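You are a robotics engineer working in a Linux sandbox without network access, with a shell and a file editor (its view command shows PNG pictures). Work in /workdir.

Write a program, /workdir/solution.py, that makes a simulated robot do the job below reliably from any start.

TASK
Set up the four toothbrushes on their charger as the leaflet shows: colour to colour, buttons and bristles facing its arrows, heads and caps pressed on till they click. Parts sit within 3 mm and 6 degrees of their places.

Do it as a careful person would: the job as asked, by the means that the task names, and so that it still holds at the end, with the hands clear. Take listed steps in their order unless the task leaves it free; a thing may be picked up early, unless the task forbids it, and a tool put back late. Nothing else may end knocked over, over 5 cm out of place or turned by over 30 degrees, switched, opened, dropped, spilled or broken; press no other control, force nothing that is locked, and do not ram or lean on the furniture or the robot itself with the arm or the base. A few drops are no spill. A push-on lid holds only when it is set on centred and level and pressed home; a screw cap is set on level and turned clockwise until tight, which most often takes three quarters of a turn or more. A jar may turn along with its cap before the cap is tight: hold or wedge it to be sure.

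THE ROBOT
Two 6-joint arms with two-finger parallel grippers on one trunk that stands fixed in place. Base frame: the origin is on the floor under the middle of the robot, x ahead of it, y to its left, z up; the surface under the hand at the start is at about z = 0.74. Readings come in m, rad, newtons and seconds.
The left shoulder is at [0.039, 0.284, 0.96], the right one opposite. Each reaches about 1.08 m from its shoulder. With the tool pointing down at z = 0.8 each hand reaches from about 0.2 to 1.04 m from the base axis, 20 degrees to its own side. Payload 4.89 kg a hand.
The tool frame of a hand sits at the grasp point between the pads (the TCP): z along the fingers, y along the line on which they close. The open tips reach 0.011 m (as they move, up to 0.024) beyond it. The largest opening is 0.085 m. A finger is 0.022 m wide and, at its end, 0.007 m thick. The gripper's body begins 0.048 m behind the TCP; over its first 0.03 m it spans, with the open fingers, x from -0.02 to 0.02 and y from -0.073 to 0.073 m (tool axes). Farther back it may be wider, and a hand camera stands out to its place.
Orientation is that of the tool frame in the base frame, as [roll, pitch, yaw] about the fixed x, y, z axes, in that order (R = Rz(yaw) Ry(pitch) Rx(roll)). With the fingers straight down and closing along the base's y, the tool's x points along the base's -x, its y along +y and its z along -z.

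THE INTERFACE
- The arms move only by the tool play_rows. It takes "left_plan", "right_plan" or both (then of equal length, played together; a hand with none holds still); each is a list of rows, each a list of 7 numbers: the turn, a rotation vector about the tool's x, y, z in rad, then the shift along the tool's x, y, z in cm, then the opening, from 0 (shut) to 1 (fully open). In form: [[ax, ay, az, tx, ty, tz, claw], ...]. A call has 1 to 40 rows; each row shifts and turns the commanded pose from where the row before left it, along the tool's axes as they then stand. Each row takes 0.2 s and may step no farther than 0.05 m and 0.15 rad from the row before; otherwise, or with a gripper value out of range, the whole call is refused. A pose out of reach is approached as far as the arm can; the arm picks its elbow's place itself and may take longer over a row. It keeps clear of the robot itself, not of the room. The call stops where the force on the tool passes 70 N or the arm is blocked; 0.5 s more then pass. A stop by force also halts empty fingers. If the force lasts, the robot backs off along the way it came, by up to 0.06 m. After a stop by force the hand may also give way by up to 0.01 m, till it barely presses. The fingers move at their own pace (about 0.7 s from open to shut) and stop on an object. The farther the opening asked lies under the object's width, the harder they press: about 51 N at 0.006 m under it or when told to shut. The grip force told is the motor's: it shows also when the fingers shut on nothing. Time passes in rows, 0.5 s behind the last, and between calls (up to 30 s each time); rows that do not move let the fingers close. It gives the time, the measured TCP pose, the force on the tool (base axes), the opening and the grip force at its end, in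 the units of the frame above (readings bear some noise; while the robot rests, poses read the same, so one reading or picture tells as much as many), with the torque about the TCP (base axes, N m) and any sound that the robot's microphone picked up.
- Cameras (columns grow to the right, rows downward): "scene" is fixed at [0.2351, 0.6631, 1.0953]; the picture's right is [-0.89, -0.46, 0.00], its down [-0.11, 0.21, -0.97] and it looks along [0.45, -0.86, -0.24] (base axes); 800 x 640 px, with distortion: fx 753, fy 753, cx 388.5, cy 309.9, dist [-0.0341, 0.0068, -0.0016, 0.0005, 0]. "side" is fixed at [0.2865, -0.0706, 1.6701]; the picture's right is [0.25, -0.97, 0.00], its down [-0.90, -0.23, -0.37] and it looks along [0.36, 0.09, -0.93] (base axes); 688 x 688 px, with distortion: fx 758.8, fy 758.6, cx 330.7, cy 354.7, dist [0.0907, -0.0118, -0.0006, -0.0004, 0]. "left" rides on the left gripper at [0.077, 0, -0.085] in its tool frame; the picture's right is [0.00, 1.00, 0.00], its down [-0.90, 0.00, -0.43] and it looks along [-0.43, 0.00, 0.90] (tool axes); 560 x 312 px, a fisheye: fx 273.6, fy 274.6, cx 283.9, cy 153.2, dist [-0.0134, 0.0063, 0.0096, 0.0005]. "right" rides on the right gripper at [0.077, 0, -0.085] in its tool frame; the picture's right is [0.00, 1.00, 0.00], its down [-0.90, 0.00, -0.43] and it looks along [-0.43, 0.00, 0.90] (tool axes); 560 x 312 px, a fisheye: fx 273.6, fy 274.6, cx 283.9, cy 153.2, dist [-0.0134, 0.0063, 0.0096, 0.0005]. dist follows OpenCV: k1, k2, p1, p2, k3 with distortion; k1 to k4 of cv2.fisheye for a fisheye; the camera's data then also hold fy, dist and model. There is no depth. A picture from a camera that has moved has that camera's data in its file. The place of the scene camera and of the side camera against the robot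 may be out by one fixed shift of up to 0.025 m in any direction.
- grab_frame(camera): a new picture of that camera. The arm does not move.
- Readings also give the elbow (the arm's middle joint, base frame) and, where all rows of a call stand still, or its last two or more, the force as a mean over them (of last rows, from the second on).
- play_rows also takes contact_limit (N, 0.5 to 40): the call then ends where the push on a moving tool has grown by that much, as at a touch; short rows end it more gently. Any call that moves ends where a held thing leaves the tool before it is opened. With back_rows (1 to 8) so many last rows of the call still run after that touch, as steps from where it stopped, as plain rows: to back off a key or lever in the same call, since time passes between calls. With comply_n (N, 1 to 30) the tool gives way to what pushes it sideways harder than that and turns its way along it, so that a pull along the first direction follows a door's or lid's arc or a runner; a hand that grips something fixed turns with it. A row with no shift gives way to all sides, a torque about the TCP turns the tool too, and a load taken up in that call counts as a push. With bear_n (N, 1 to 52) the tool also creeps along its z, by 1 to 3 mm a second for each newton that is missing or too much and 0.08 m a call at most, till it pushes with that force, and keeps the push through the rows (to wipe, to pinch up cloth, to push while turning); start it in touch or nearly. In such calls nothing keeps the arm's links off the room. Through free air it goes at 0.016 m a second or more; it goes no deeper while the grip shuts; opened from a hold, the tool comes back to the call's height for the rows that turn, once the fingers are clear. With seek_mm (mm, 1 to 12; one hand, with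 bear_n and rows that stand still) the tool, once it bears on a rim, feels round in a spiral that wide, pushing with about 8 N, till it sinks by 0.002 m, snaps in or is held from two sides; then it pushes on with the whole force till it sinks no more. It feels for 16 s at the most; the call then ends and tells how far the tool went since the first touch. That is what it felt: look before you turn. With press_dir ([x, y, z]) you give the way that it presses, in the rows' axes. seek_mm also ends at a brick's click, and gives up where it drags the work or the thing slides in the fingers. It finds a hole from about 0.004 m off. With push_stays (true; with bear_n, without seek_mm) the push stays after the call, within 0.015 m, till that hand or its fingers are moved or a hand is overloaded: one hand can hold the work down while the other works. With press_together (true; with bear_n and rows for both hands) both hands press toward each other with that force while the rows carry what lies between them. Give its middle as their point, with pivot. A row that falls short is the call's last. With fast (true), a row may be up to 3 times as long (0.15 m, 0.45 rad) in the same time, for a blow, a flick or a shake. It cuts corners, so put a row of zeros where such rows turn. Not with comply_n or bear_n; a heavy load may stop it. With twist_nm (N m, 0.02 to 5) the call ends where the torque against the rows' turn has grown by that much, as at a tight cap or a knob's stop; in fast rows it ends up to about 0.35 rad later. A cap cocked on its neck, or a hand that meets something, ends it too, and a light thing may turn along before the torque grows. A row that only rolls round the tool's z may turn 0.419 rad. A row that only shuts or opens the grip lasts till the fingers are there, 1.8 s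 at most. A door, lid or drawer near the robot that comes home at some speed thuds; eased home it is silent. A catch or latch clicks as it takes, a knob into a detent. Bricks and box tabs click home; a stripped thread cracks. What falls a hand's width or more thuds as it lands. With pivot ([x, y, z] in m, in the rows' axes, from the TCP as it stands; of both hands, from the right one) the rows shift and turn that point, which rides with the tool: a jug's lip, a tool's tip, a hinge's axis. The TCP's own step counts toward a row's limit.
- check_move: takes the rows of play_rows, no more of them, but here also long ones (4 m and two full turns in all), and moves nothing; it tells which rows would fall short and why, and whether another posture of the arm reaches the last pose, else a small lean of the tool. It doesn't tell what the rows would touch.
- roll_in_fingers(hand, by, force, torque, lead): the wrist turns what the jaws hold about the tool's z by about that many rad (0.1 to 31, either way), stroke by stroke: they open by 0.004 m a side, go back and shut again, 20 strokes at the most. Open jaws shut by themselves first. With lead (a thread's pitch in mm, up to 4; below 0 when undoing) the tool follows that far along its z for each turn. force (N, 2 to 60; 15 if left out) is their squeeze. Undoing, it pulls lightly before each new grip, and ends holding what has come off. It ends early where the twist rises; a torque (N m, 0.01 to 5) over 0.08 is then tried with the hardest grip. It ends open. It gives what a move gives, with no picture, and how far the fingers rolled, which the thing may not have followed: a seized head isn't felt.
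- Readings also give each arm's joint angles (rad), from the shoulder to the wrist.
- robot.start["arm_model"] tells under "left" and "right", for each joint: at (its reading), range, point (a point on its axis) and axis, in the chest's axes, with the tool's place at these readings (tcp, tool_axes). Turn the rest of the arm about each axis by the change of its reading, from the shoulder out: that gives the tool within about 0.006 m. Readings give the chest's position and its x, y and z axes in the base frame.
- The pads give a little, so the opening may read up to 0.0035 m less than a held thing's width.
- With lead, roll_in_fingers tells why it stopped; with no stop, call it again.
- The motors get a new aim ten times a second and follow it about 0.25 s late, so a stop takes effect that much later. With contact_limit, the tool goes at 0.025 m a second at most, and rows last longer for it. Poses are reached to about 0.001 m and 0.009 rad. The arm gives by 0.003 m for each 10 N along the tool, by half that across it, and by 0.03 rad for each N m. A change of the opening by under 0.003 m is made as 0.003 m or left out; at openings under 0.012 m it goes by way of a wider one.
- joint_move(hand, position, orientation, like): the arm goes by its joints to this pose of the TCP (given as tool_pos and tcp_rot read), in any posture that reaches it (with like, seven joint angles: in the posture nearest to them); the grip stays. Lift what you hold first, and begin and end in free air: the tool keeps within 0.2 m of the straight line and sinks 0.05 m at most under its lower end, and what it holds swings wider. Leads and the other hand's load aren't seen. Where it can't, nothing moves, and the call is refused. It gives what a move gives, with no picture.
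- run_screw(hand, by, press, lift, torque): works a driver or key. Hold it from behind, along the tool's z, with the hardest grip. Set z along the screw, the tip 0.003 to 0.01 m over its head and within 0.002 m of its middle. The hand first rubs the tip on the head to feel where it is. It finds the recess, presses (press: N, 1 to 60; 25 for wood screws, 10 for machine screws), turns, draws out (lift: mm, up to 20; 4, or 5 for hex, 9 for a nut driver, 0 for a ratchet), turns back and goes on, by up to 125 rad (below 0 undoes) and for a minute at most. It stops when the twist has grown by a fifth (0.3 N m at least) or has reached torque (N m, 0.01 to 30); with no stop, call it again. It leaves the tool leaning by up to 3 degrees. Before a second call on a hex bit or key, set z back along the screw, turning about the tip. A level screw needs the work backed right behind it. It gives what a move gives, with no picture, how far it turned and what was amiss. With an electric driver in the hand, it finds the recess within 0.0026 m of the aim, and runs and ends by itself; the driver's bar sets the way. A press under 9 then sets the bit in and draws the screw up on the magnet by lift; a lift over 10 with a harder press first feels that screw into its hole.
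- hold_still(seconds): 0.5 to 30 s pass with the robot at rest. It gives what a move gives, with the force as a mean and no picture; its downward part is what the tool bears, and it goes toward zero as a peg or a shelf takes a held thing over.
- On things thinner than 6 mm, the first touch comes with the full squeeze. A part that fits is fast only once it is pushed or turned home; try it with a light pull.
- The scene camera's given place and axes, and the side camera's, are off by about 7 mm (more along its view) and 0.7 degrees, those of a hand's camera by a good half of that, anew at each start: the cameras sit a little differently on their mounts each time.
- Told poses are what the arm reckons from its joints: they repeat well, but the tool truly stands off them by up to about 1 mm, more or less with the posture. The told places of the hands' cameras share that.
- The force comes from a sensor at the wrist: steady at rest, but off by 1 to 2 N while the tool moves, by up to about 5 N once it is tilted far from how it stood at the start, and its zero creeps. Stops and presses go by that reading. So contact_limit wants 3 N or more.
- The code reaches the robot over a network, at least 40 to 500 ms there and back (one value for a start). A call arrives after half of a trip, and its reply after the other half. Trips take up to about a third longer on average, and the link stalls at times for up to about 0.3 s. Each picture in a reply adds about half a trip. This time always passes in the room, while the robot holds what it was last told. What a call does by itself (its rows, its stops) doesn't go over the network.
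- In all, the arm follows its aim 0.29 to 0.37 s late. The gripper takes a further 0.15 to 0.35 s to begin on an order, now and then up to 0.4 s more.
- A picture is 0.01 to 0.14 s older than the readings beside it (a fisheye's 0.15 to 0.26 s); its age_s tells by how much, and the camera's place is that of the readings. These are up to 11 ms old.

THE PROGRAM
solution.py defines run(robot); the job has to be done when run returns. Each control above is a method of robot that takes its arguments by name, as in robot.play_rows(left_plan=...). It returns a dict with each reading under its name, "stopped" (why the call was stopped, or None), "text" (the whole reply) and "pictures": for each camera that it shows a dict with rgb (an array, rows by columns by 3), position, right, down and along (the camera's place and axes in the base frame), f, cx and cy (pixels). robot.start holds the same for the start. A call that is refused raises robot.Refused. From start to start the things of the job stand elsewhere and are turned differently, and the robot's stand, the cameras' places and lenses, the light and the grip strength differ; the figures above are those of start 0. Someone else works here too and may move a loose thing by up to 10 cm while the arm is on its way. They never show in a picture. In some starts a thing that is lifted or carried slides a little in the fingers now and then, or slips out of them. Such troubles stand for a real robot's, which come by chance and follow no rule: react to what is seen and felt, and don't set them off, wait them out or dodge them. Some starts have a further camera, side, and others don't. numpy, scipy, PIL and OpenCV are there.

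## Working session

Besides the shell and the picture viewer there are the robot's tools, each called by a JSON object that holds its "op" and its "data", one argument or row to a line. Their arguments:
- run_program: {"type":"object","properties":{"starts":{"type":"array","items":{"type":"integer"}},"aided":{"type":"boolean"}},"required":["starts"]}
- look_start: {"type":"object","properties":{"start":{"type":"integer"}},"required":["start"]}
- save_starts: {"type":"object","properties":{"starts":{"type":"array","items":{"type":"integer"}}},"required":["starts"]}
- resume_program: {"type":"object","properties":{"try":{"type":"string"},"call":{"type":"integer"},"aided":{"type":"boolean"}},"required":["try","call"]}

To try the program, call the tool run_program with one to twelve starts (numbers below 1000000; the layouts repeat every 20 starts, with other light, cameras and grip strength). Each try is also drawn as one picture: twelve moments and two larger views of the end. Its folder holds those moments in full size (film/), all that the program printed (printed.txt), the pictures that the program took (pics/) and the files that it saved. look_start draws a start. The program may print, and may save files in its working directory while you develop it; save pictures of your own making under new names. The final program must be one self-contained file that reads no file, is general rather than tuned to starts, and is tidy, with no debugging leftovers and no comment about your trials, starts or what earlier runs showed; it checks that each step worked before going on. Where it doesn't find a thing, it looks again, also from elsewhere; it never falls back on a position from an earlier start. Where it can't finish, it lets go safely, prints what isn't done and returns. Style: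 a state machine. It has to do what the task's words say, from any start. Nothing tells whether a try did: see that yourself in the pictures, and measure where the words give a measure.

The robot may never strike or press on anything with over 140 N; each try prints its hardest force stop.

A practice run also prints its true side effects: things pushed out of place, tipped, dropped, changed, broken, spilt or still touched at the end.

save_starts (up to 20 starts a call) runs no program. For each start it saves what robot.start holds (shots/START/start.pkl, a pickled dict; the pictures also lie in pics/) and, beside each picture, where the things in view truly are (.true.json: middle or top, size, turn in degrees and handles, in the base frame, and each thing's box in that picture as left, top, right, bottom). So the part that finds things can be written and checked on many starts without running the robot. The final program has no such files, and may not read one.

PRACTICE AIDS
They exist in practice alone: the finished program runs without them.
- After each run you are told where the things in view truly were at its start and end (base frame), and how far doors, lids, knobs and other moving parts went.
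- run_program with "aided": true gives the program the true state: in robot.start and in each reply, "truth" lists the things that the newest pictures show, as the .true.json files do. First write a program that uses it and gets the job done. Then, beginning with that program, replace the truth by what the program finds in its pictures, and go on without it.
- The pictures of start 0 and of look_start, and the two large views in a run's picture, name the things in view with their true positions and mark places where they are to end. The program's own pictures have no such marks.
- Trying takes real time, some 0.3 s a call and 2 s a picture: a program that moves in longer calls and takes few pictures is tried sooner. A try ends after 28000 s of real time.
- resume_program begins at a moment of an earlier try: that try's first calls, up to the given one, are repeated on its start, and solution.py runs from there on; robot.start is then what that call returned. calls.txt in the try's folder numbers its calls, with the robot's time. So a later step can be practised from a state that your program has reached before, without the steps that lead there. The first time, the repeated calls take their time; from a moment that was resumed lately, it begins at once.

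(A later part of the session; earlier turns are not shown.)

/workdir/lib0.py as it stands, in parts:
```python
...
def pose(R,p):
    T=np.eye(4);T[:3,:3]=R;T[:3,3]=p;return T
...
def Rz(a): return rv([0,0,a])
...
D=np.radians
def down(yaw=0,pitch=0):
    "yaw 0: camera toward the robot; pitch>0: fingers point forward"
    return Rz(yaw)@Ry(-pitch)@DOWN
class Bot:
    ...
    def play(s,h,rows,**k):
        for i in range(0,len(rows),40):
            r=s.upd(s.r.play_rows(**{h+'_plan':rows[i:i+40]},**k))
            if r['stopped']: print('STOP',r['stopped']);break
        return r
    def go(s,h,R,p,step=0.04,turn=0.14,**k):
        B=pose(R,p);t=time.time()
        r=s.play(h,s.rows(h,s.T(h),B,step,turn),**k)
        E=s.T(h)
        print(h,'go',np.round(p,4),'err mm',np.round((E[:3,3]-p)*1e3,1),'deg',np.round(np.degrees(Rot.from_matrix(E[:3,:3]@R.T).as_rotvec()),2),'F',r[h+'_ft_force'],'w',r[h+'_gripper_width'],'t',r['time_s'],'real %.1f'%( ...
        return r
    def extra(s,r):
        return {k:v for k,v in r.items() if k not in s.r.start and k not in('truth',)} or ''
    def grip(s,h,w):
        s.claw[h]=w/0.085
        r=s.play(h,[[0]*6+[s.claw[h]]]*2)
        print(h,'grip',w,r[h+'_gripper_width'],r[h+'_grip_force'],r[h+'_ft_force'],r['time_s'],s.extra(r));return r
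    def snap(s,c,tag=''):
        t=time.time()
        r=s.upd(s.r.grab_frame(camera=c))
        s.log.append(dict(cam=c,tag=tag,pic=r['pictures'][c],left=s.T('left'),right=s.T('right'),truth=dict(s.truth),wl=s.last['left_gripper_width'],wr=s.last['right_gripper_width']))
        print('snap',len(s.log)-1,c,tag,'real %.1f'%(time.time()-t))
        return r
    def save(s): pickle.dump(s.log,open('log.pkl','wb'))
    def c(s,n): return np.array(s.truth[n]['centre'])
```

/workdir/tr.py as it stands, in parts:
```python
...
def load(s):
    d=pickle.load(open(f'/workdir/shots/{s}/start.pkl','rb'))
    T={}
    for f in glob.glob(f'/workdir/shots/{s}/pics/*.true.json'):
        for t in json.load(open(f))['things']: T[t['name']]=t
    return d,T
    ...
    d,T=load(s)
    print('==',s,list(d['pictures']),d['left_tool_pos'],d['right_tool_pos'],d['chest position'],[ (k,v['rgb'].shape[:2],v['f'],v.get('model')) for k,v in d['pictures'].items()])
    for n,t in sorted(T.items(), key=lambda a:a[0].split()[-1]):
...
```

```bash
cd /workdir/runs/003_start0; ls . pics | head -30; cut -c1-330 printed.txt | grep -v "^right_\|^chest\|elbow:\|angles:"; head -5 calls.txt | cut -c1-300
```

```text
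.:
calls.txt
film
film.png
log.pkl
pics
printed.txt
solution.py

pics:
000_left.json
000_left.png
000_right.json
000_right.png
000_scene.json
000_scene.png
000_side.json
000_side.png
002_left.json
002_left.png
004_left.json
004_left.png
008_left.json
008_left.png
010_left.json
010_left.png
013_left.json
013_left.png
015_left.json
015_left.png
left go [0.533 0.009 0.9  ] err mm [-0.8 -0.5  0.1] deg [ 0.21 -0.   -0.09] F [-0.2, 0.8, 0.1] w 0.0851 t 2.2 real 1.3 {"left joints allow a turn about the tool's z of": [3.491, -2.443]}
time_s: 2.2
left_tool_pos: [0.5322, 0.0085, 0.9001]
left_tcp_rot: [3.138, 0.0, 3.14]
left_ft_force: [-0.2, 0.8, 0.1]
left_moment: [-0.12, -0.03, 0.02]
left_gripper_width: 0.0851
left_grip_force: 0.1
left joints allow a turn about the tool's z of: [3.491, -2.443]
['stopped', 'text', 'time_s', 'left_tool_pos', 'left_tcp_rot', 'left_ft_force', 'left_moment', 'left_gripper_width', 'left_grip_force', 'left_joint angles', 'left_elbow', 'right_tool_pos', 'right_tcp_rot', 'right_ft_force', 'right_moment', 'right_gripper_width', 'right_grip_force', 'right_joint angles', 'right_elbow', "left join
snap 0 left chg real 0.6
taken
['stopped', 'text', 'taken', 'truth', 'pictures']
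left go [0.533 0.009 0.83 ] err mm [ 0.2 -0.2  0. ] deg [-0.12  0.13  0.2 ] F [-0.4, 0.6, 0.4] w 0.0851 t 4.8 real 1.2 {"left joints allow a turn about the tool's z of": [4.363, -1.571]}
snap 1 left chg real 0.8
left go [0.533 0.009 0.93 ] err mm [-0.5  1.   0.3] deg [-0.16  0.16  0.08] F [0.1, 0.7, -0.2] w 0.0851 t 6.5 real 0.9 {"left joints allow a turn about the tool's z of": [4.363, -1.571]}
left go [0.588 0.166 0.93 ] err mm [1.1 0.  0.4] deg [-0.28 -0.29 -0.08] F [-0.7, 0.0, 0.1] w 0.0851 t 9.7 real 2.1 {"left joints allow a turn about the tool's z of": [2.443, -3.491]}
snap 2 left handle real 0.6
left go [0.588 0.166 0.86 ] err mm [ 0.  -0.3 -0.4] deg [ 0.36 -0.07 -0.08] F [0.1, 0.4, 0.3] w 0.0851 t 11.3 real 0.7 {"left joints allow a turn about the tool's z of": [2.443, -3.491]}
snap 3 left handle real 0.6
left grip 0.02 0.0281 49.9 [0.1, 0.4, 0.2] 14.5 {'left_mean force': [0.06, 0.45, 0.29], 'right_mean force': [-0.1, -0.12, -0.07], "left joints allow a turn about the tool's z of": [2.443, -3.491]}
snap 4 left held real 1.0
left go [0.588 0.166 1.1  ] err mm [ 0.2  0.4 -0.5] deg [ 0.05  0.11 -0.08] F [0.1, 0.3, -0.5] w 0.0281 t 17.1 real 2.7 {"left joints allow a turn about the tool's z of": [2.443, -3.491]}
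snap 5 left held real 0.7
left go [0.37 0.41 1.07] err mm [ 0.  -0.6  0. ] deg [ 0.1  -0.18 -0.09] F [0.4, 0.1, -0.7] w 0.0281 t 20.0 real 2.9 {"left joints allow a turn about the tool's z of": [1.571, -4.538]}
snap 6 scene held real 1.0
left go [0.37 0.41 1.07] err mm [ 0.7 -0.3 -0.4] deg [-0.07  0.09  0.05] F [0.2, 0.1, -1.2] w 0.0281 t 23.5 real 3.3 {"left joints allow a turn about the tool's z of": [3.142, -2.967]}
snap 7 scene held real 0.8
left go [0.588 0.166 1.1  ] err mm [-0.4 -0.1  0.8] deg [-0.23  0.04  0.09] F [-0.2, 0.0, -0.7] w 0.0281 t 26.4 real 2.6 {"left joints allow a turn about the tool's z of": [2.443, -3.491]}
left go [0.588 0.166 0.87 ] err mm [ 0.5  0.6 -0.3] deg [-0.   -0.15 -0.2 ] F [0.1, 0.3, -0.7] w 0.0281 t 28.5 real 1.9 {"left joints allow a turn about the tool's z of": [2.443, -3.491]}
STOP stopped in row 8 (left hand): the force on the tool changed by as much as was asked; the commanded pose now lies on the row's line, as far along as the tool got
left go [0.588 0.166 0.855] err mm [0.2 0.2 4.9] deg [ 0.12 -0.18  0.2 ] F [0.7, 0.3, 0.1] w 0.0281 t 30.9 real 2.7 {"left joints allow a turn about the tool's z of": [2.443, -3.491], 'stopped in row 8 (left hand)': "the force on the tool changed by as much as was asked; the commanded pose now lies on the row's line, as far alon
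time_s: 30.9
left_tool_pos: [0.5882, 0.1662, 0.8599]
left_tcp_rot: [3.138, 0.001, 2.447]
left_ft_force: [0.7, 0.3, 0.1]
left_moment: [-0.03, 0.0, 0.01]
left_gripper_width: 0.0281
left_grip_force: 49.8
left joints allow a turn about the tool's z of: [2.443, -3.491]
stopped in row 8 (left hand): the force on the tool changed by as much as was asked; the commanded pose now lies on the row's line, as far along as the tool got
left grip 0.06 0.0608 0.1 [0.3, 0.4, 0.0] 32.7 {'left_mean force': [0.45, 0.3, 0.21], 'right_mean force': [-0.06, -0.16, 0.0], "left joints allow a turn about the tool's z of": [2.443, -3.491]}
left go [0.588 0.166 1.1  ] err mm [0.6 0.3 0.1] deg [ 0.21  0.2  -0.31] F [0.1, 0.0, -0.3] w 0.0608 t 35.0 real 1.1 {"left joints allow a turn about the tool's z of": [2.443, -3.491]}
right go [ 0.594 -0.224  0.86 ] err mm [-0.6  0.  -0.1] deg [0.2  0.04 0.12] F [0.1, -0.1, 0.1] w 0.0851 t 36.8 real 0.9 {"right joints allow a turn about the tool's z of": [2.967, -2.967]}
snap 8 right head real 1.1
right go [ 0.594 -0.224  0.8  ] err mm [0.7 0.3 0.3] deg [-0.3  -0.17  0.12] F [0.1, -0.3, 0.0] w 0.0851 t 38.4 real 0.8 {"right joints allow a turn about the tool's z of": [2.967, -2.967]}
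snap 9 right head real 0.6
right go [ 0.594 -0.224  0.86 ] err mm [-0.2 -0.7 -0.1] deg [0.2  0.04 0.  ] F [0.0, -0.3, 0.0] w 0.0851 t 39.9 real 0.8 {"right joints allow a turn about the tool's z of": [2.967, -2.967]}
right go [ 0.594 -0.45   1.05 ] err mm [-0.8  0.9  0.5] deg [-0.11  0.1  -0.28] F [-0.4, -0.4, -0.1] w 0.0851 t 42.3 real 1.3 {"right joints allow a turn about the tool's z of": [3.491, -2.443], 'the right forearm leant on something, up to 13 N': ''}
left go [ 0.594 -0.224  1.   ] err mm [1.6 0.1 0.9] deg [-0.23  0.13  0.18] F [-0.1, -0.1, 0.1] w 0.0608 t 45.6 real 2.3 {"left joints allow a turn about the tool's z of": [3.84, -2.094], 'the right forearm leant on something, up to 16 N': ''}
left go [ 0.594 -0.224  0.815] err mm [-0.5 -0.1 -0.3] deg [-0.   -0.18  0.12] F [0.3, 0.5, 0.0] w 0.0608 t 47.5 real 1.2 {"left joints allow a turn about the tool's z of": [3.84, -2.094], 'the right forearm leant on something, up to 15 N': ''}
snap 10 left head real 1.2
left grip 0.0 0.0099 50.6 [0.4, 0.1, 0.3] 50.0 {'left_mean force': [0.35, 0.28, 0.25], 'right_mean force': [-0.05, -0.14, 0.01], "left joints allow a turn about the tool's z of": [3.84, -2.094], 'the right forearm leant on something, up to 13 N': ''}
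snap 11 left head real 1.1
left go [ 0.594 -0.224  0.85 ] err mm [-0.3  0.1 -0.9] deg [ 0.05  0.24 -0.23] F [0.0, 0.3, 0.4] w 0.0099 t 52.6 real 2.8 {"left joints allow a turn about the tool's z of": [3.84, -2.094], 'the right forearm leant on something, up to 13 N': ''}
snap 12 left head real 1.3
left go [ 0.594 -0.224  1.05 ] err mm [ 0.  -0.1 -0.1] deg [ 0.04  0.3  -0.23] F [-0.4, 0.5, -0.3] w 0.0095 t 54.9 real 2.4 {"left joints allow a turn about the tool's z of": [3.84, -2.094], 'the right forearm leant on something, up to 14 N': ''}
left go [0.32 0.51 1.08] err mm [-2.9 -0.8 -1.4] deg [-0.26 -0.37 -0.03] F [0.2, 0.7, 0.1] w 0.0095 t 59.9 real 5.3 {"left joints allow a turn about the tool's z of": [1.047, -4.887], 'the right forearm leant on something, up to 18 N': ''}
snap 13 scene held real 1.7
left go [0.32 0.51 1.08] err mm [ 0.3  0.3 -0.7] deg [ 0.13 -0.06  0.22] F [-0.1, 0.4, -0.6] w 0.0095 t 63.4 real 3.4 {"left joints allow a turn about the tool's z of": [2.618, -3.316], 'the right forearm leant on something, up to 13 N': ''}
snap 14 scene held real 1.3
{'stopped': None, 'text': 'left hand would fall short: row 2 (row 2: joint 3 at its end (1 is at the shoulder); short by 0.157 m and 0.0 rad; no clear posture reaches the last pose from here)', 'left hand would fall short': 'row 2 (row 2: joint 3 at its end (1 is at the shoulder); short by 0.157 m and 0.0 rad; no clear posture r
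left go [0.34 0.47 1.08] err mm [-0.1 -0.5  0.7] deg [0.16 0.19 0.01] F [0.1, 0.5, -0.1] w 0.0095 t 67.2 real 3.2 {"left joints allow a turn about the tool's z of": [4.363, -1.571], 'the right forearm leant on something, up to 13 N': ''}
snap 15 scene held real 1.2
left go [0.34 0.47 1.06] err mm [ 0.2  0.5 -0.1] deg [ 0.23 -0.21 -0.29] F [0.2, -1.1, -0.8] w 0.0095 t 70.3 real 3.0 {"left joints allow a turn about the tool's z of": [5.934, -0.175], 'the right forearm leant on something, up to 14 N': ''}
snap 16 scene held real 1.1
1 2.2 s play_rows
2 2.4 s grab_frame
3 4.8 s play_rows
4 5.0 s grab_frame
5 6.5 s play_rows
```

```bash
cd /workdir; cat > sheet.py <<'E'
import sys,pickle,cv2,numpy as np
def sheet(ims,cols,fn='/workdir/pics/a.png'):
    h=max(i.shape[0] for i in ims);w=max(i.shape[1] for i in ims)
    rows=(len(ims)+cols-1)//cols
    S=np.zeros((rows*h,cols*w,3),np.uint8)
    for k,i in enumerate(ims): S[k//cols*h:k//cols*h+i.shape[0],k%cols*w:k%cols*w+i.shape[1]]=i
    cv2.imwrite(fn,S[...,::-1])
def up(i,f): return cv2.resize(i,None,fx=f,fy=f,interpolation=cv2.INTER_CUBIC)
E
python3 -c "
from sheet import *
L=pickle.load(open('runs/003_start0/log.pkl','rb'))
sheet([up(L[i]['pic']['rgb'],1.6) for i in (0,1,2,5,8,9,10,12)],2)
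sheet([L[i]['pic']['rgb'][100:640,200:600] for i in (6,7,13,14,15,16)],3,'pics/b.png')
"
```

```text
(no output)
```

View /workdir/pics/a.png

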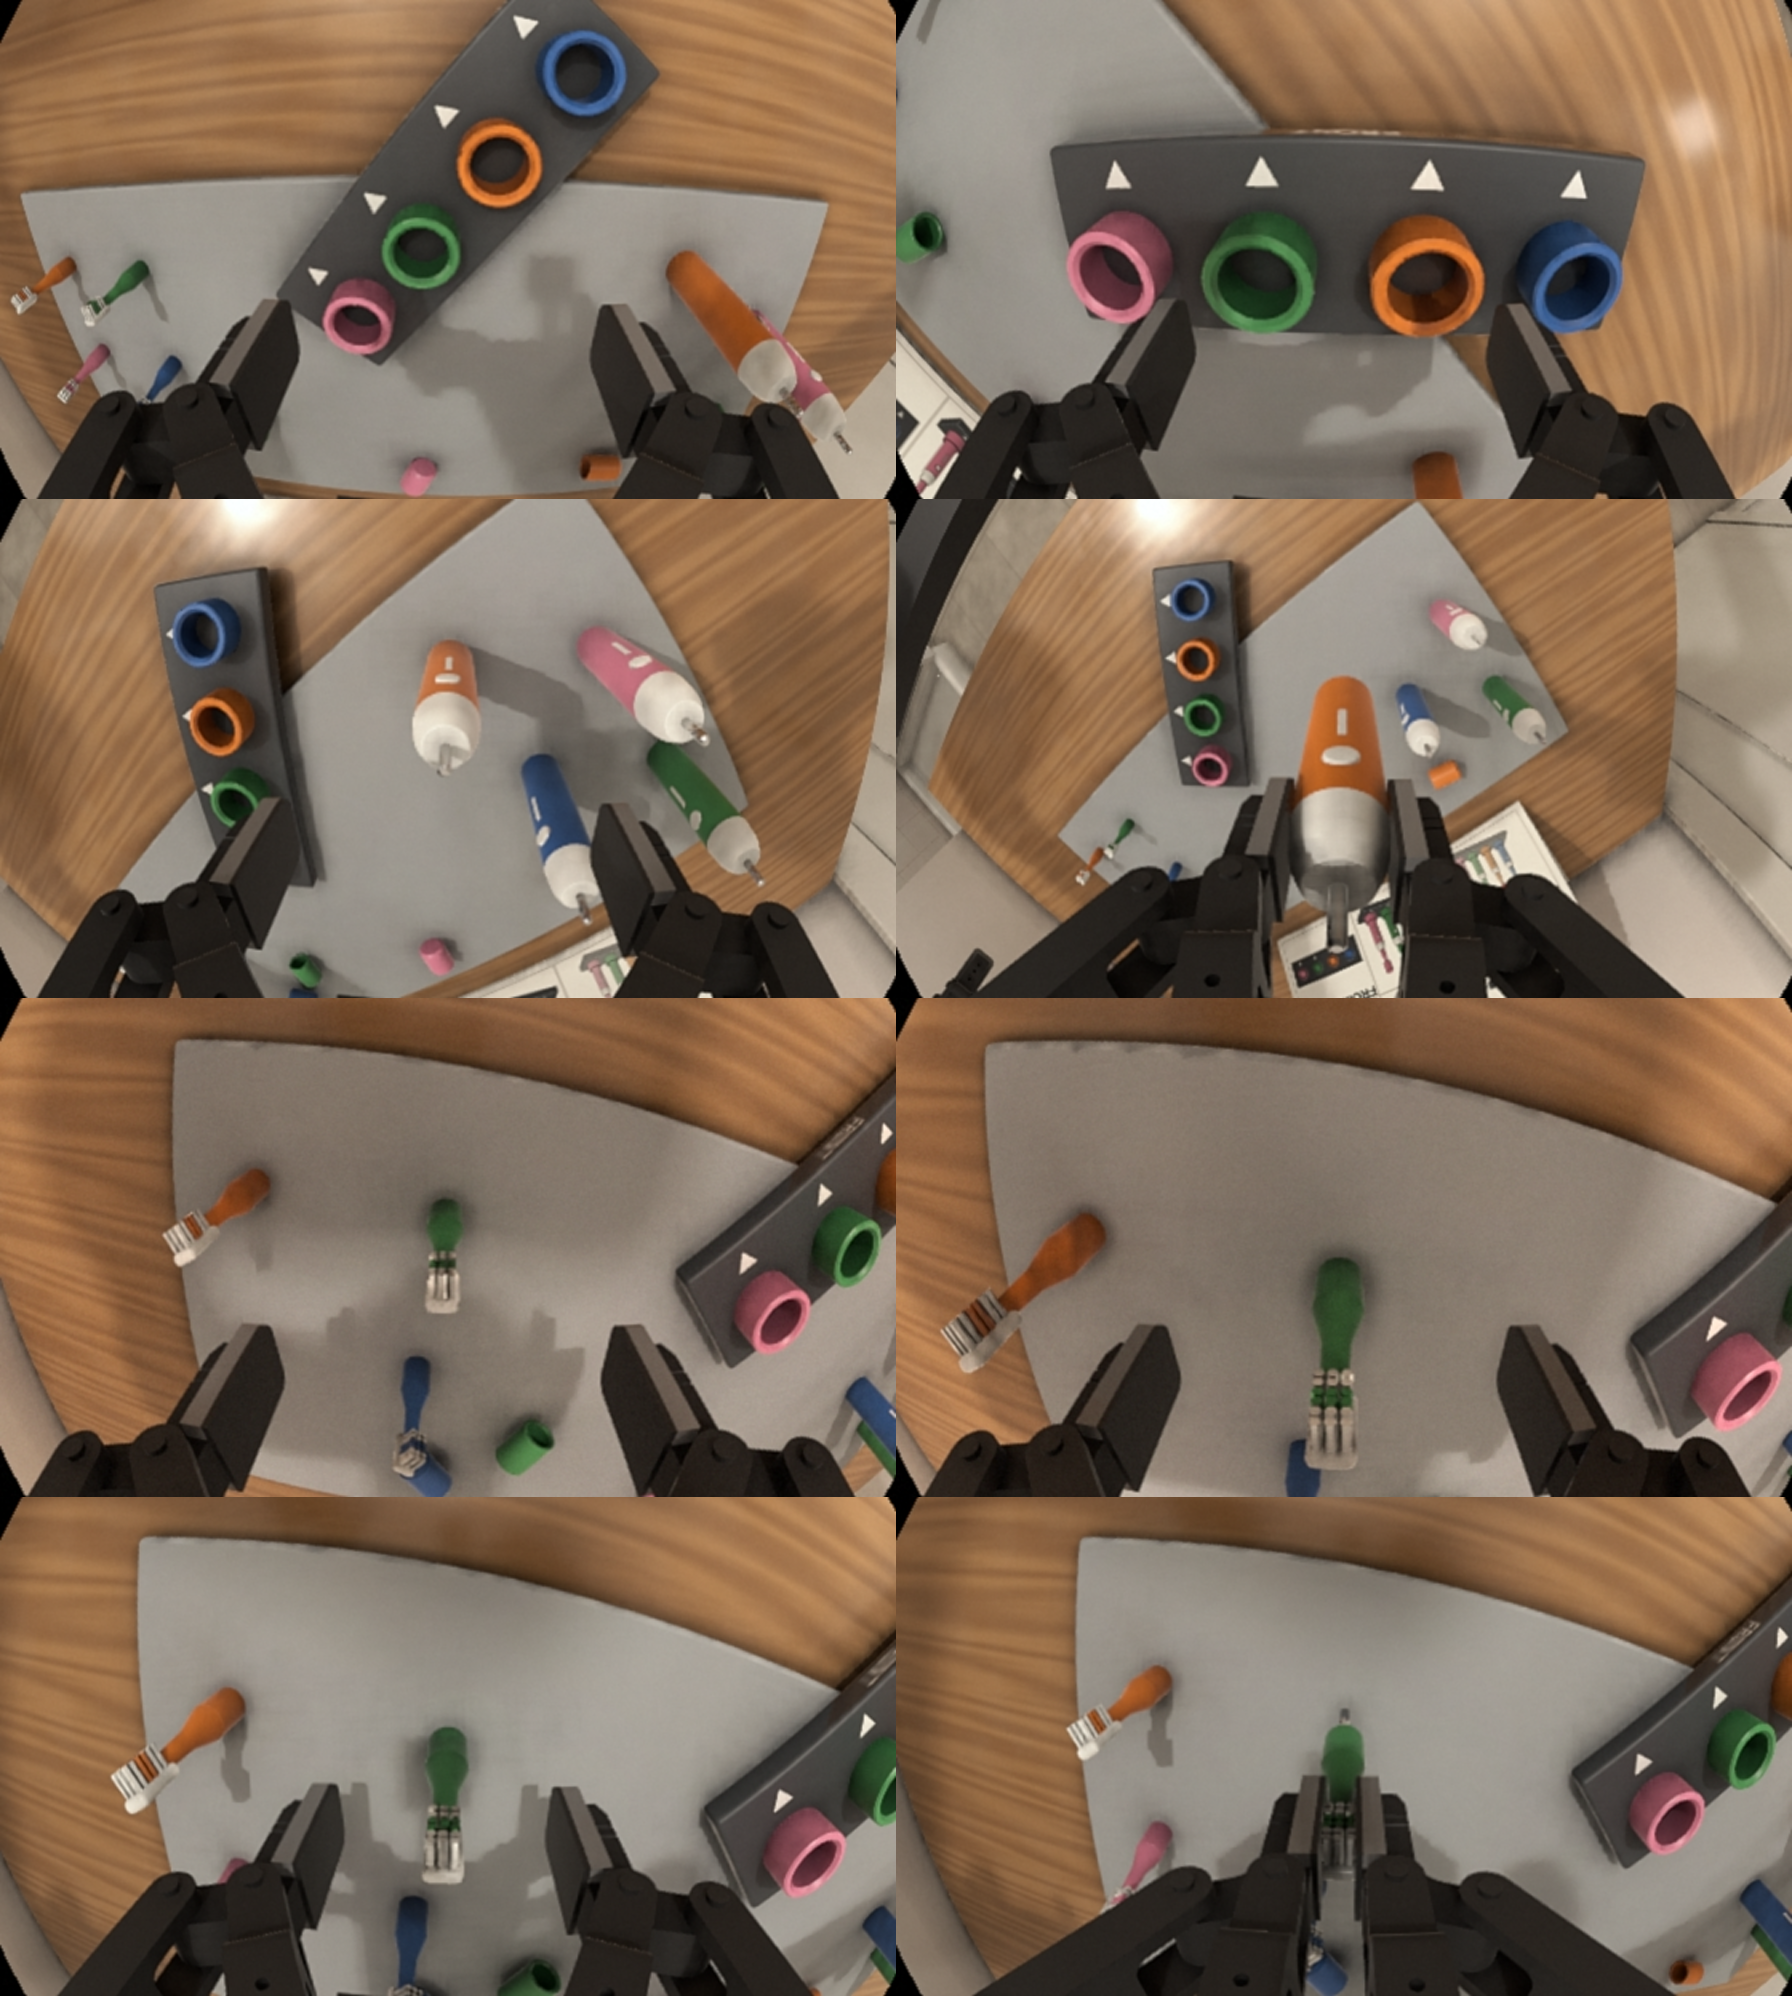

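View /workdir/pics/b.png

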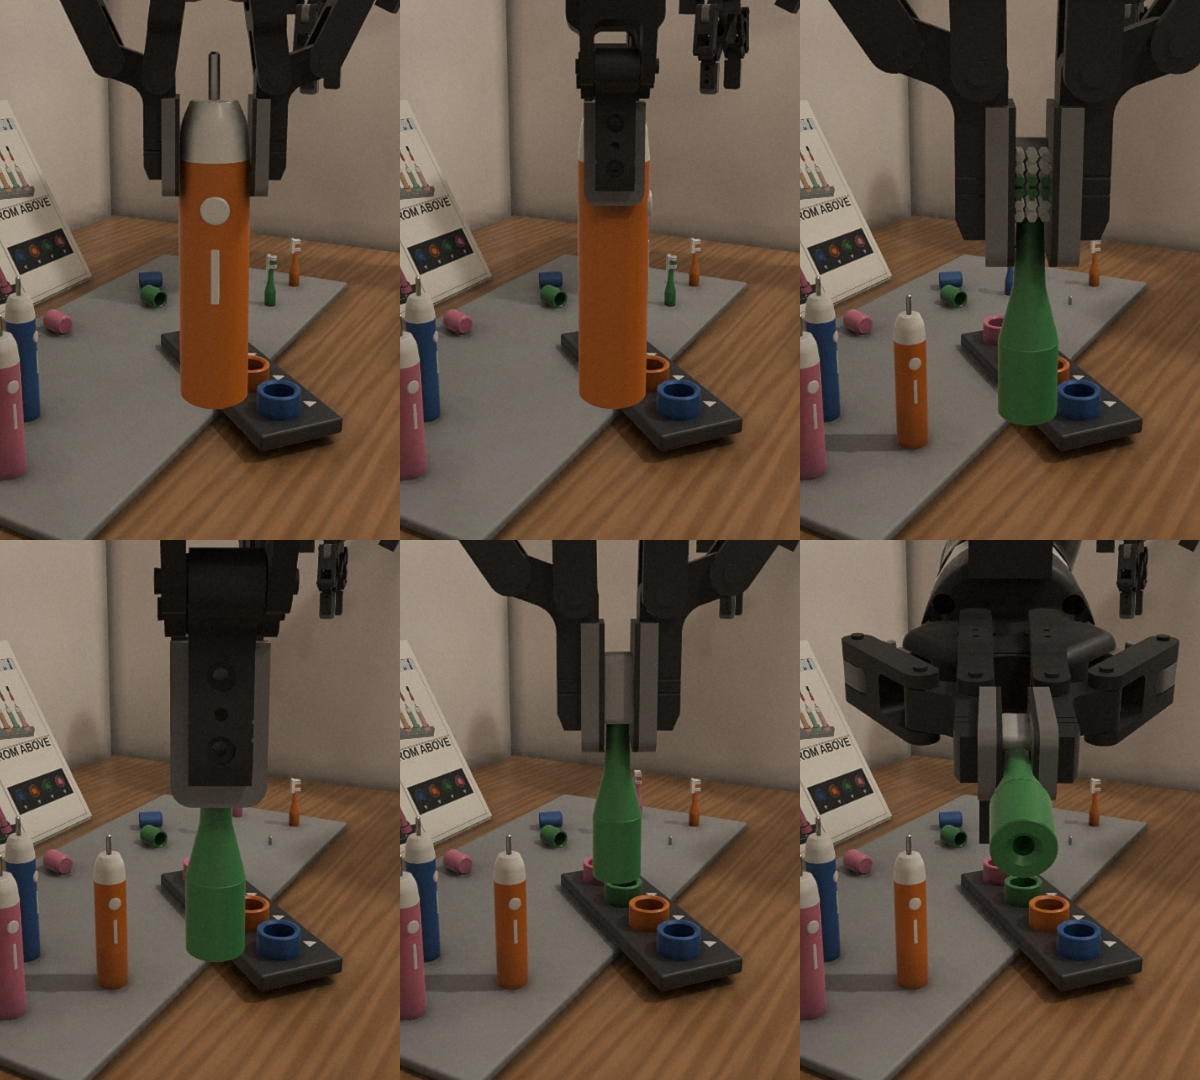

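```bash
cd /workdir; cat > cam0.py <<'E'
from lib0 import *
from sheet import *
def camT(p):
    R=np.c_[p['right'],p['down'],p['along']];u,_,v=np.linalg.svd(R);return pose(u@v,p['position'])
def proj(p,P,T=None):
    T=camT(p) if T is None else T
    q=(np.asarray(P,float)-T[:3,3])@T[:3,:3];k=p['dist']
    if p['model']=='fisheye':
        r=np.hypot(q[...,0],q[...,1])+1e-12;t=np.arctan2(r,q[...,2]);t2=t*t
        s=t*(1+t2*(k[0]+t2*(k[1]+t2*(k[2]+t2*k[3]))))/r
        x,y=q[...,0]*s,q[...,1]*s
    else:
        a,b=q[...,0]/q[...,2],q[...,1]/q[...,2];r2=a*a+b*b;g=1+k[0]*r2+k[1]*r2*r2
        x,y=a*g+2*k[2]*a*b+k[3]*(r2+2*a*a),b*g+k[2]*(r2+2*b*b)+2*k[3]*a*b
    return np.stack([p['f']*x+p['cx'],p['fy']*y+p['cy']],-1)
def ortho(p,o,u,v,ur,vr,res,T=None):
    U,V=np.meshgrid(np.arange(*ur,res),np.arange(*vr,res)[::-1])
    uv=proj(p,np.asarray(o)+U[...,None]*np.asarray(u)+V[...,None]*np.asarray(v),T).astype(np.float32)
    return cv2.remap(p['rgb'],uv[...,0],uv[...,1],cv2.INTER_CUBIC)
def grid(im,ur,vr,res,step):
    im=im.copy()
    for v in np.arange(np.ceil(vr[0]/step)*step,vr[1],step):
        y=im.shape[0]-1-int(round((v-vr[0])/res));im[y,::4]=(0,255,255);cv2.putText(im,'%d'%round(v*1e3),(0,y),0,0.4,(255,255,0))
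    for u in np.arange(np.ceil(ur[0]/step)*step,ur[1]-res,step):
        x=int(round((u-ur[0])/res));im[::4,x]=(0,255,255);cv2.putText(im,'%d'%round(u*1e3),(x,12),0,0.4,(255,255,0))
    return im
E
python3 -c "
from cam0 import *
L=pickle.load(open('runs/003_start0/log.pkl','rb'))
for l in L:
    if l['cam']!='scene':
        M=np.linalg.inv(l[l['cam']])@camT(l['pic']);print(l['cam'],np.round(M[:3,3]*1e3,2),np.round(Rot.from_matrix(M[:3,:3]).as_euler('xyz',degrees=True),2),l['pic']['age_s'])
ims=[]
for i,dz,ur,vr,res,st in ((6,0.110,(-.025,.025),(-0.01,0.15),0.00018,0.01),(7,0.110,(-.025,.025),(-0.01,0.15),0.00018,0.01),(13,0.065,(-.015,.015),(-0.01,0.08),0.0001,0.005),(15,0.065,(-.015,.015),(-0.01,0.08),0.0001,0.005)):
    l=L[i];o=l['left'][:3,3]-[0,0,dz]
    ims.append(grid(np.clip(ortho(l['pic'],o,l['pic']['right'],[0,0,1],ur,vr,res)*1.6,0,255).astype(np.uint8),ur,vr,res,st))
sheet(ims,4)
l=L[1];u=Rz(D(-39))[:,0];v=Rz(D(-39))[:,1];ur=(-.135,.135);vr=(-.05,.05)
sheet([grid(ortho(l['pic'],[.533,.009,z],u,v,ur,vr,0.0002),ur,vr,0.0002,0.01) for z in (0.77,0.788)],1,'pics/b.png')
"
```

```text
left [ 78.1    1.68 -84.19] [-25.46  -0.21  90.03] 0.233
left [ 78.31   1.04 -84.77] [-2.547e+01 -1.000e-02  9.011e+01] 0.235
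left [ 78.12   0.76 -84.75] [-2.542e+01  7.000e-02  9.006e+01] 0.233
left [ 78.76   1.19 -84.76] [-2.555e+01 -4.000e-02  8.999e+01] 0.241
left [ 78.61   1.36 -84.54] [-25.51  -0.1   90.04] 0.237
left [ 78.57   1.02 -84.74] [-2.554e+01  1.000e-02  9.001e+01] 0.232
right [ 78.2    0.95 -83.3 ] [-2.560e+01 -5.000e-02  9.006e+01] 0.18
right [ 77.88   1.07 -83.66] [-2.550e+01 -3.000e-02  9.009e+01] 0.182
left [ 78.68   1.03 -84.74] [-2.554e+01 -3.000e-02  9.001e+01] 0.224
left [ 78.5    1.21 -84.6 ] [-2.544e+01 -4.000e-02  9.011e+01] 0.248
left [ 78.05   0.84 -84.69] [-2.547e+01 -3.000e-02  9.001e+01] 0.226
```

View /workdir/pics/a.png

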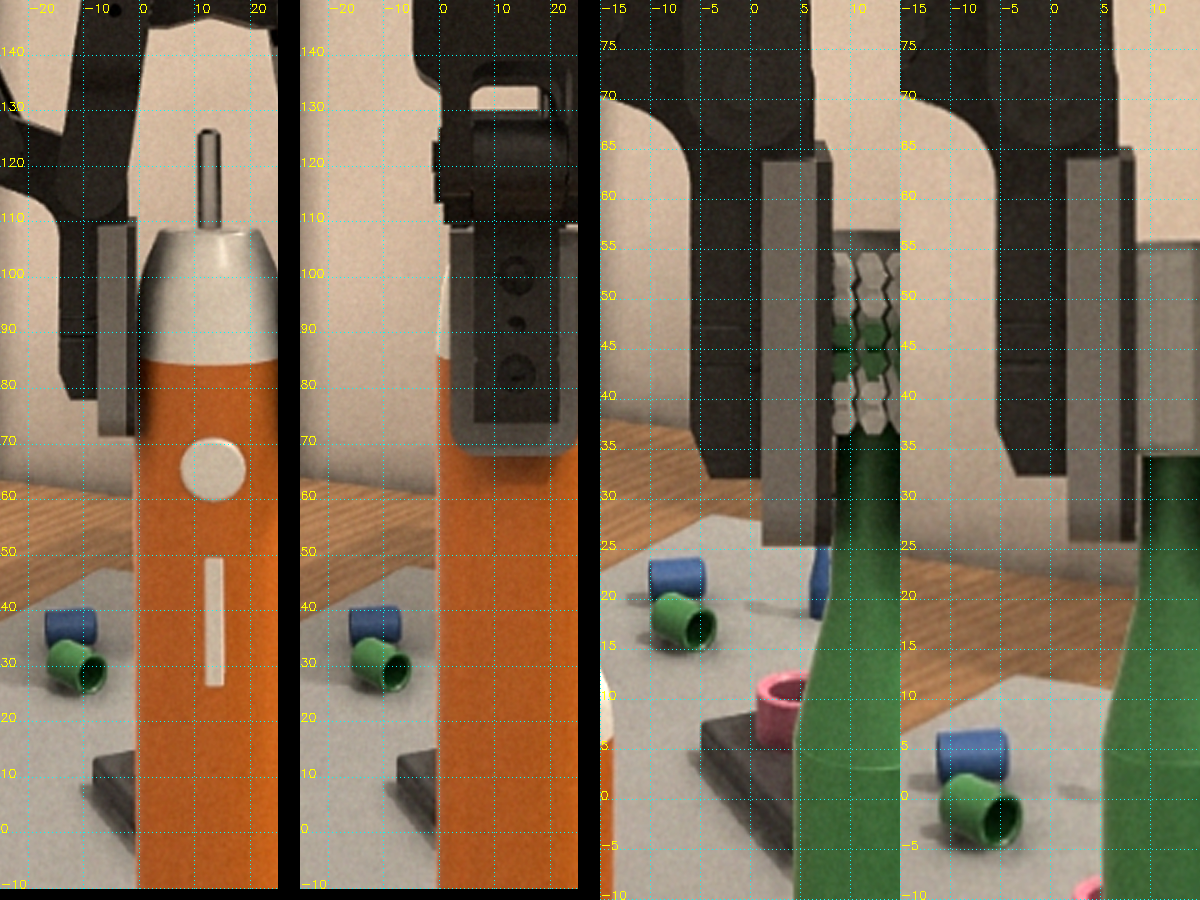

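View /workdir/pics/b.png

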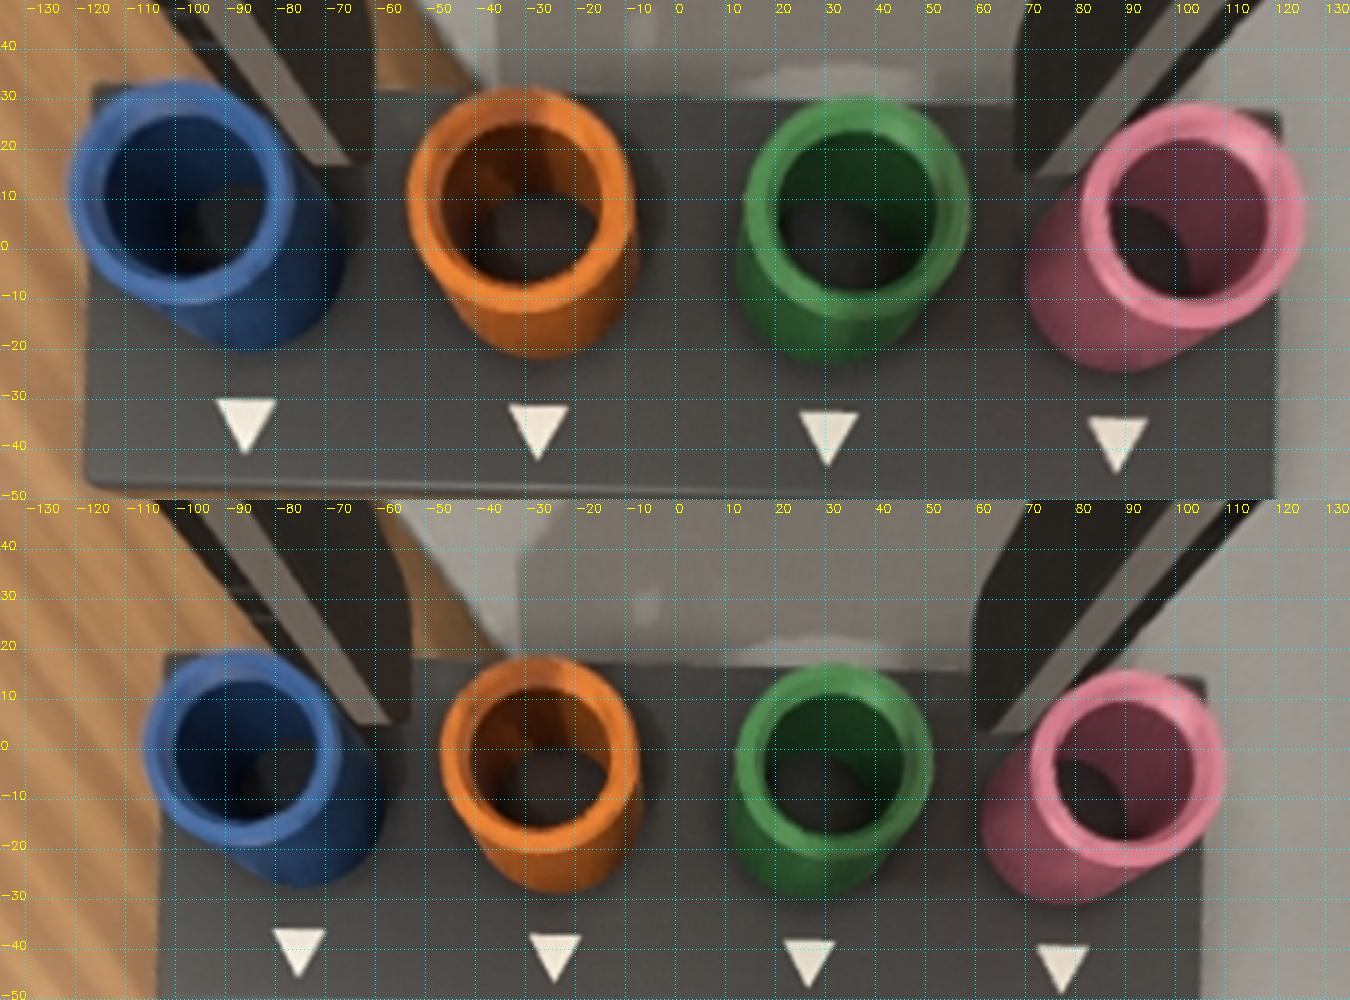

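```bash
cd /workdir; python3 - <<'E'
s=open('lib0.py').read()
s=s.replace("""        return {k:v for k,v in r.items() if k not in s.r.start and k not in('truth',)} or ''""","""        return {k:v for k,v in r.items() if k not in s.r.start and k not in('truth',) and 'allow' not in k and 'mean' not in k and not k.startswith('stopped')} or ''""")
open('lib0.py','w').write(s)
E
cat lib0.py > solution.py; cat >> solution.py <<'E'
def run(robot):
    b=Bot(robot);h='left'
    def rel(dz,n=1,**k):
        d=b.T(h)[:3,:3].T@np.array([0,0,dz])*100/n
        r=b.play(h,[[0,0,0,*map(float,d),b.claw[h]]]*n,**k)
        print('  rel',dz,r[h+'_tool_pos'],r[h+'_tcp_rot'],r[h+'_ft_force'],r[h+'_moment'],r[h+'_gripper_width'],r['time_s'],b.extra(r));return r
    def tr(*n):
        b.snap(h)
        for x in n: print('   TRUE',b.truth[x])
    try:
        C=b.c('family charger');ya=D(-39);C=C+Rz(ya)@[0,0.005,0]
        b.go(h,down(ya+D(90)),[C[0],C[1],0.90])
        for i in range(3): rel(0)
        for i in range(3): rel(0.0003)
        for i in range(2): rel(0.02);rel(-0.02)
        for i in range(3): b.go(h,down(ya+D(90)),[C[0],C[1],0.90])
        b.grip(h,0.049)
        b.go(h,down(ya+D(90)),[C[0],C[1],0.82]);b.snap(h)
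        b.go(h,down(ya+D(90)),[C[0],C[1],0.793],step=0.004,contact_limit=5)
        b.grip(h,0.02);tr('family charger')
        b.go(h,down(ya+D(90)),[C[0],C[1],0.83],step=0.01);tr('family charger')
        C=np.array([0.45,-0.03,0.74])
        b.go(h,down(0),[C[0],C[1],0.83],step=0.02);tr('family charger')
        b.go(h,down(0),[C[0],C[1],0.775],step=0.003,contact_limit=6)
        b.grip(h,0.049)
        b.go(h,down(0),[C[0],C[1],0.87]);tr('family charger')
        b.go(h,down(0),[C[0],C[1],1.0])
        for col,dy,off in(('green',-0.03,0),('blue',0.09,0.0015)):
            n=col+' toothbrush handle';H=b.c(n);R=down(D(b.truth[n]['yaw']+90))
            b.go(h,R,[H[0],H[1],0.98]);b.go(h,R,[H[0],H[1],0.848]);b.grip(h,0.02)
            b.go(h,R,[H[0],H[1],1.04]);b.go(h,down(),[C[0]+off,C[1]+dy,1.04]);b.go(h,down(),[C[0]+off,C[1]+dy,0.885])
            rel(-0.04,16,contact_limit=6);rel(-0.002);rel(0.002)
            b.grip(h,0.045);rel(0.1,3);tr(n,'family charger')
        for col,dy,off in(('green',-0.03,0),('blue',0.09,0.0015)):
            n=col+' brush head';H=b.c(n);R=down(D(b.truth[n]['yaw']+90+off*8000))
            b.go(h,R,[H[0],H[1],0.98]);b.grip(h,0.03);b.go(h,R,[H[0],H[1],0.815]);b.grip(h,0.0);tr(n)
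            rel(0.03,10)
            b.go(h,R,[H[0],H[1],1.04]);b.go(h,down(),[C[0]+off,C[1]+dy,1.04]);b.go(h,down(),[C[0]+off,C[1]+dy,0.965]);tr(n)
            for i in range(20):
                r=rel(-0.002)
                if r[h+'_ft_force'][2]>45: break
            tr(n,col+' toothbrush handle')
            rel(0.012,3)
            b.grip(h,0.03);rel(0.06,3);tr(n,col+' toothbrush handle')
        for col,dy,off in(('green',-0.03,0),):
            n=col+' brush cap';H=b.c(n)
            b.go(h,down(),[H[0],H[1],1.0]);b.grip(h,0.085);b.go(h,down(),[H[0]+0.02,H[1],0.85]);tr(n)
            b.go(h,down(D(-90)),[H[0],H[1],0.85]);tr(n)
            b.grip(h,0.05)
            b.go(h,down(D(-112)),[H[0],H[1],0.80]);tr(n)
            b.go(h,down(D(-112)),[H[0],H[1],0.95])
    finally: b.save()
E
```

```text
(no output)
```

{"op": "run_program", "data": {
  "starts": [0],
  "aided": true
}}

```text
start 0: the program ran to its end; ended at 179 s after 133 calls; force stops 0; side effects: none; picture: runs/004_start0/film.png
truly, at the start (base frame, m): family charger middle [0.533, 0.009, 0.769], turned -39.0 degrees; blue toothbrush handle middle [0.688, 0.165, 0.82], turned -65.0 degrees; orange toothbrush handle middle [0.588, 0.166, 0.82], turned -130.0 degrees; green toothbrush handle middle [0.738, 0.245, 0.82], turned -40.0 degrees; pink toothbrush handle middle [0.638, 0.246, 0.82], turned -105.0 degrees; blue brush head middle [0.684, -0.225, 0.785], turned -120.0 degrees; blue brush cap middle [0.771, -0.209, 0.762], turned 37.0 degrees; orange brush head middle [0.594, -0.314, 0.785], turned -55.0 degrees; orange brush cap middle [0.784, 0.145, 0.762], turned -100.0 degrees; green brush head middle [0.594, -0.224, 0.785], turned -80.0 degrees; green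 brush cap middle [0.733, -0.152, 0.762], turned 158.0 degrees; pink brush head middle [0.684, -0.315, 0.785], turned -140.0 degrees; pink brush cap middle [0.789, -0.018, 0.762], turned -20.0 degrees; toothbrush board middle [0.686, -0.035, 0.751], turned -90.0 degrees
truly, at the end (base frame, m): family charger middle [0.445, -0.03, 0.759], turned -90.0 degrees; blue toothbrush handle middle [0.451, 0.06, 0.826], turned -90.0 degrees; orange toothbrush handle middle [0.588, 0.166, 0.82], turned -130.0 degrees; green toothbrush handle middle [0.451, -0.059, 0.826], turned -94.0 degrees; pink toothbrush handle middle [0.638, 0.246, 0.82], turned -105.0 degrees; blue brush head middle [0.451, 0.06, 0.913], turned -90.0 degrees; blue brush cap middle [0.771, -0.209, 0.762], turned 37.0 degrees; orange brush head middle [0.594, -0.314, 0.785], turned -55.0 degrees; orange brush cap middle [0.784, 0.145, 0.762], turned -100.0 degrees; green brush head middle [0.594, -0.224, 0.785], turned -80.0 degrees; green brush cap middle [0.733, -0.152, 0.762], turned 158.0 degrees; pink brush head middle [0.684, -0.315, 0.785], turned -140.0 degrees; pink brush cap middle [0.789, -0.018, 0.762], turned -20.0 degrees; toothbrush board middle [0.686, -0.035, 0.751], turned -90.0 degrees; toothbrush leaflet middle [0.984, -0.017, 0.873], turned -91.0 degrees
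, 1.6, 37.4] [0.12, 0.32, 0.02] 0.0095 156.5 
  rel -0.002 [0.4543, 0.0592, 0.9424] [-3.14, 0.009, 3.14] [-3.8, 1.8, 39.1] [0.11, 0.3, 0.02] 0.0095 157.5 
snap 13 left  real 0.8
   TRUE {'name': 'blue brush head', 'centre': [0.454, 0.059, 0.913], 'size': [0.015, 0.015, 0.07], 'yaw': -90.0, 'tilt': 1, 'foot_top_z': [0.878, 0.948]}
   TRUE {'name': 'blue toothbrush handle', 'centre': [0.453, 0.06, 0.826], 'size': [0.028, 0.028, 0.14], 'yaw': -90.0, 'tilt': 1, 'foot_top_z': [0.756, 0.896]}
  rel 0.012 [0.4538, 0.0595, 0.9425] [-3.14, 0.009, 3.14] [-0.9, 0.6, 13.9] [-0.04, 0.02, 0.0] 0.0095 159.2 
left grip 0.03 0.0304 0.0 [-0.1, 0.1, 0.2] 161.3 
  rel 0.06 [0.4529, 0.0606, 0.9971] [-3.14, 0.011, 3.14] [0.3, 0.4, -0.1] [-0.06, 0.05, 0.01] 0.0304 162.7 
snap 14 left  real 0.6
   TRUE {'name': 'blue brush head', 'centre': [0.451, 0.06, 0.913], 'size': [0.015, 0.015, 0.07], 'yaw': -90.0, 'tilt': 0, 'foot_top_z': [0.878, 0.948]}
   TRUE {'name': 'blue toothbrush handle', 'centre': [0.451, 0.06, 0.826], 'size': [0.028, 0.028, 0.14], 'yaw': -90.0, 'tilt': 0, 'foot_top_z': [0.756, 0.896]}
left go [ 0.733 -0.152  1.   ] err mm [-4.9  3.5 -2.2] deg [ 0.09  0.06 -0.21] F [-0.2, 0.2, 0.2] w 0.03 t 166.0 real 1.6 {'left hand out of reach, approached as far as the arm can': 'row 9 (row 9: joint 3 at its end (1 is at the shoulder); short by 0.006 m and 0.0 rad)'}
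left grip 0.085 0.0851 0.0 [-0.1, 0.0, 0.0] 168.0 
left go [ 0.753 -0.152  0.85 ] err mm [ 0.2 -0.3  0. ] deg [-0.03  0.11  0.32] F [-0.3, 0.3, 0.4] w 0.0851 t 169.7 real 1.2 
snap 15 left  real 0.6
   TRUE {'name': 'green brush cap', 'centre': [0.733, -0.152, 0.762], 'size': [0.024, 0.024, 0.032], 'yaw': 158.0, 'tilt': 89, 'foot_top_z': [0.75, 0.774]}
left go [ 0.733 -0.152  0.85 ] err mm [-0.1 -0.1  0.2] deg [-0.29  0.03 -0.22] F [0.0, 0.4, 0.5] w 0.0851 t 173.3 real 1.7 
snap 16 left  real 0.7
   TRUE {'name': 'green brush cap', 'centre': [0.733, -0.152, 0.762], 'size': [0.024, 0.024, 0.032], 'yaw': 158.0, 'tilt': 89, 'foot_top_z': [0.75, 0.774]}
left grip 0.05 0.0505 0.0 [0.0, 0.4, 0.3] 175.4 
left go [ 0.733 -0.152  0.8  ] err mm [-0.5  0.3 -0.4] deg [ 0.19  0.02 -0.22] F [-0.3, 0.1, 0.6] w 0.0505 t 176.8 real 0.7 
snap 17 left  real 0.6
   TRUE {'name': 'green brush cap', 'centre': [0.733, -0.152, 0.762], 'size': [0.024, 0.024, 0.032], 'yaw': 158.0, 'tilt': 89, 'foot_top_z': [0.75, 0.774]}
left go [ 0.733 -0.152  0.95 ] err mm [0.2 0.6 0.1] deg [ 0.05 -0.18  0.41] F [0.6, 0.6, 0.1] w 0.0505 t 178.8 real 0.9
```

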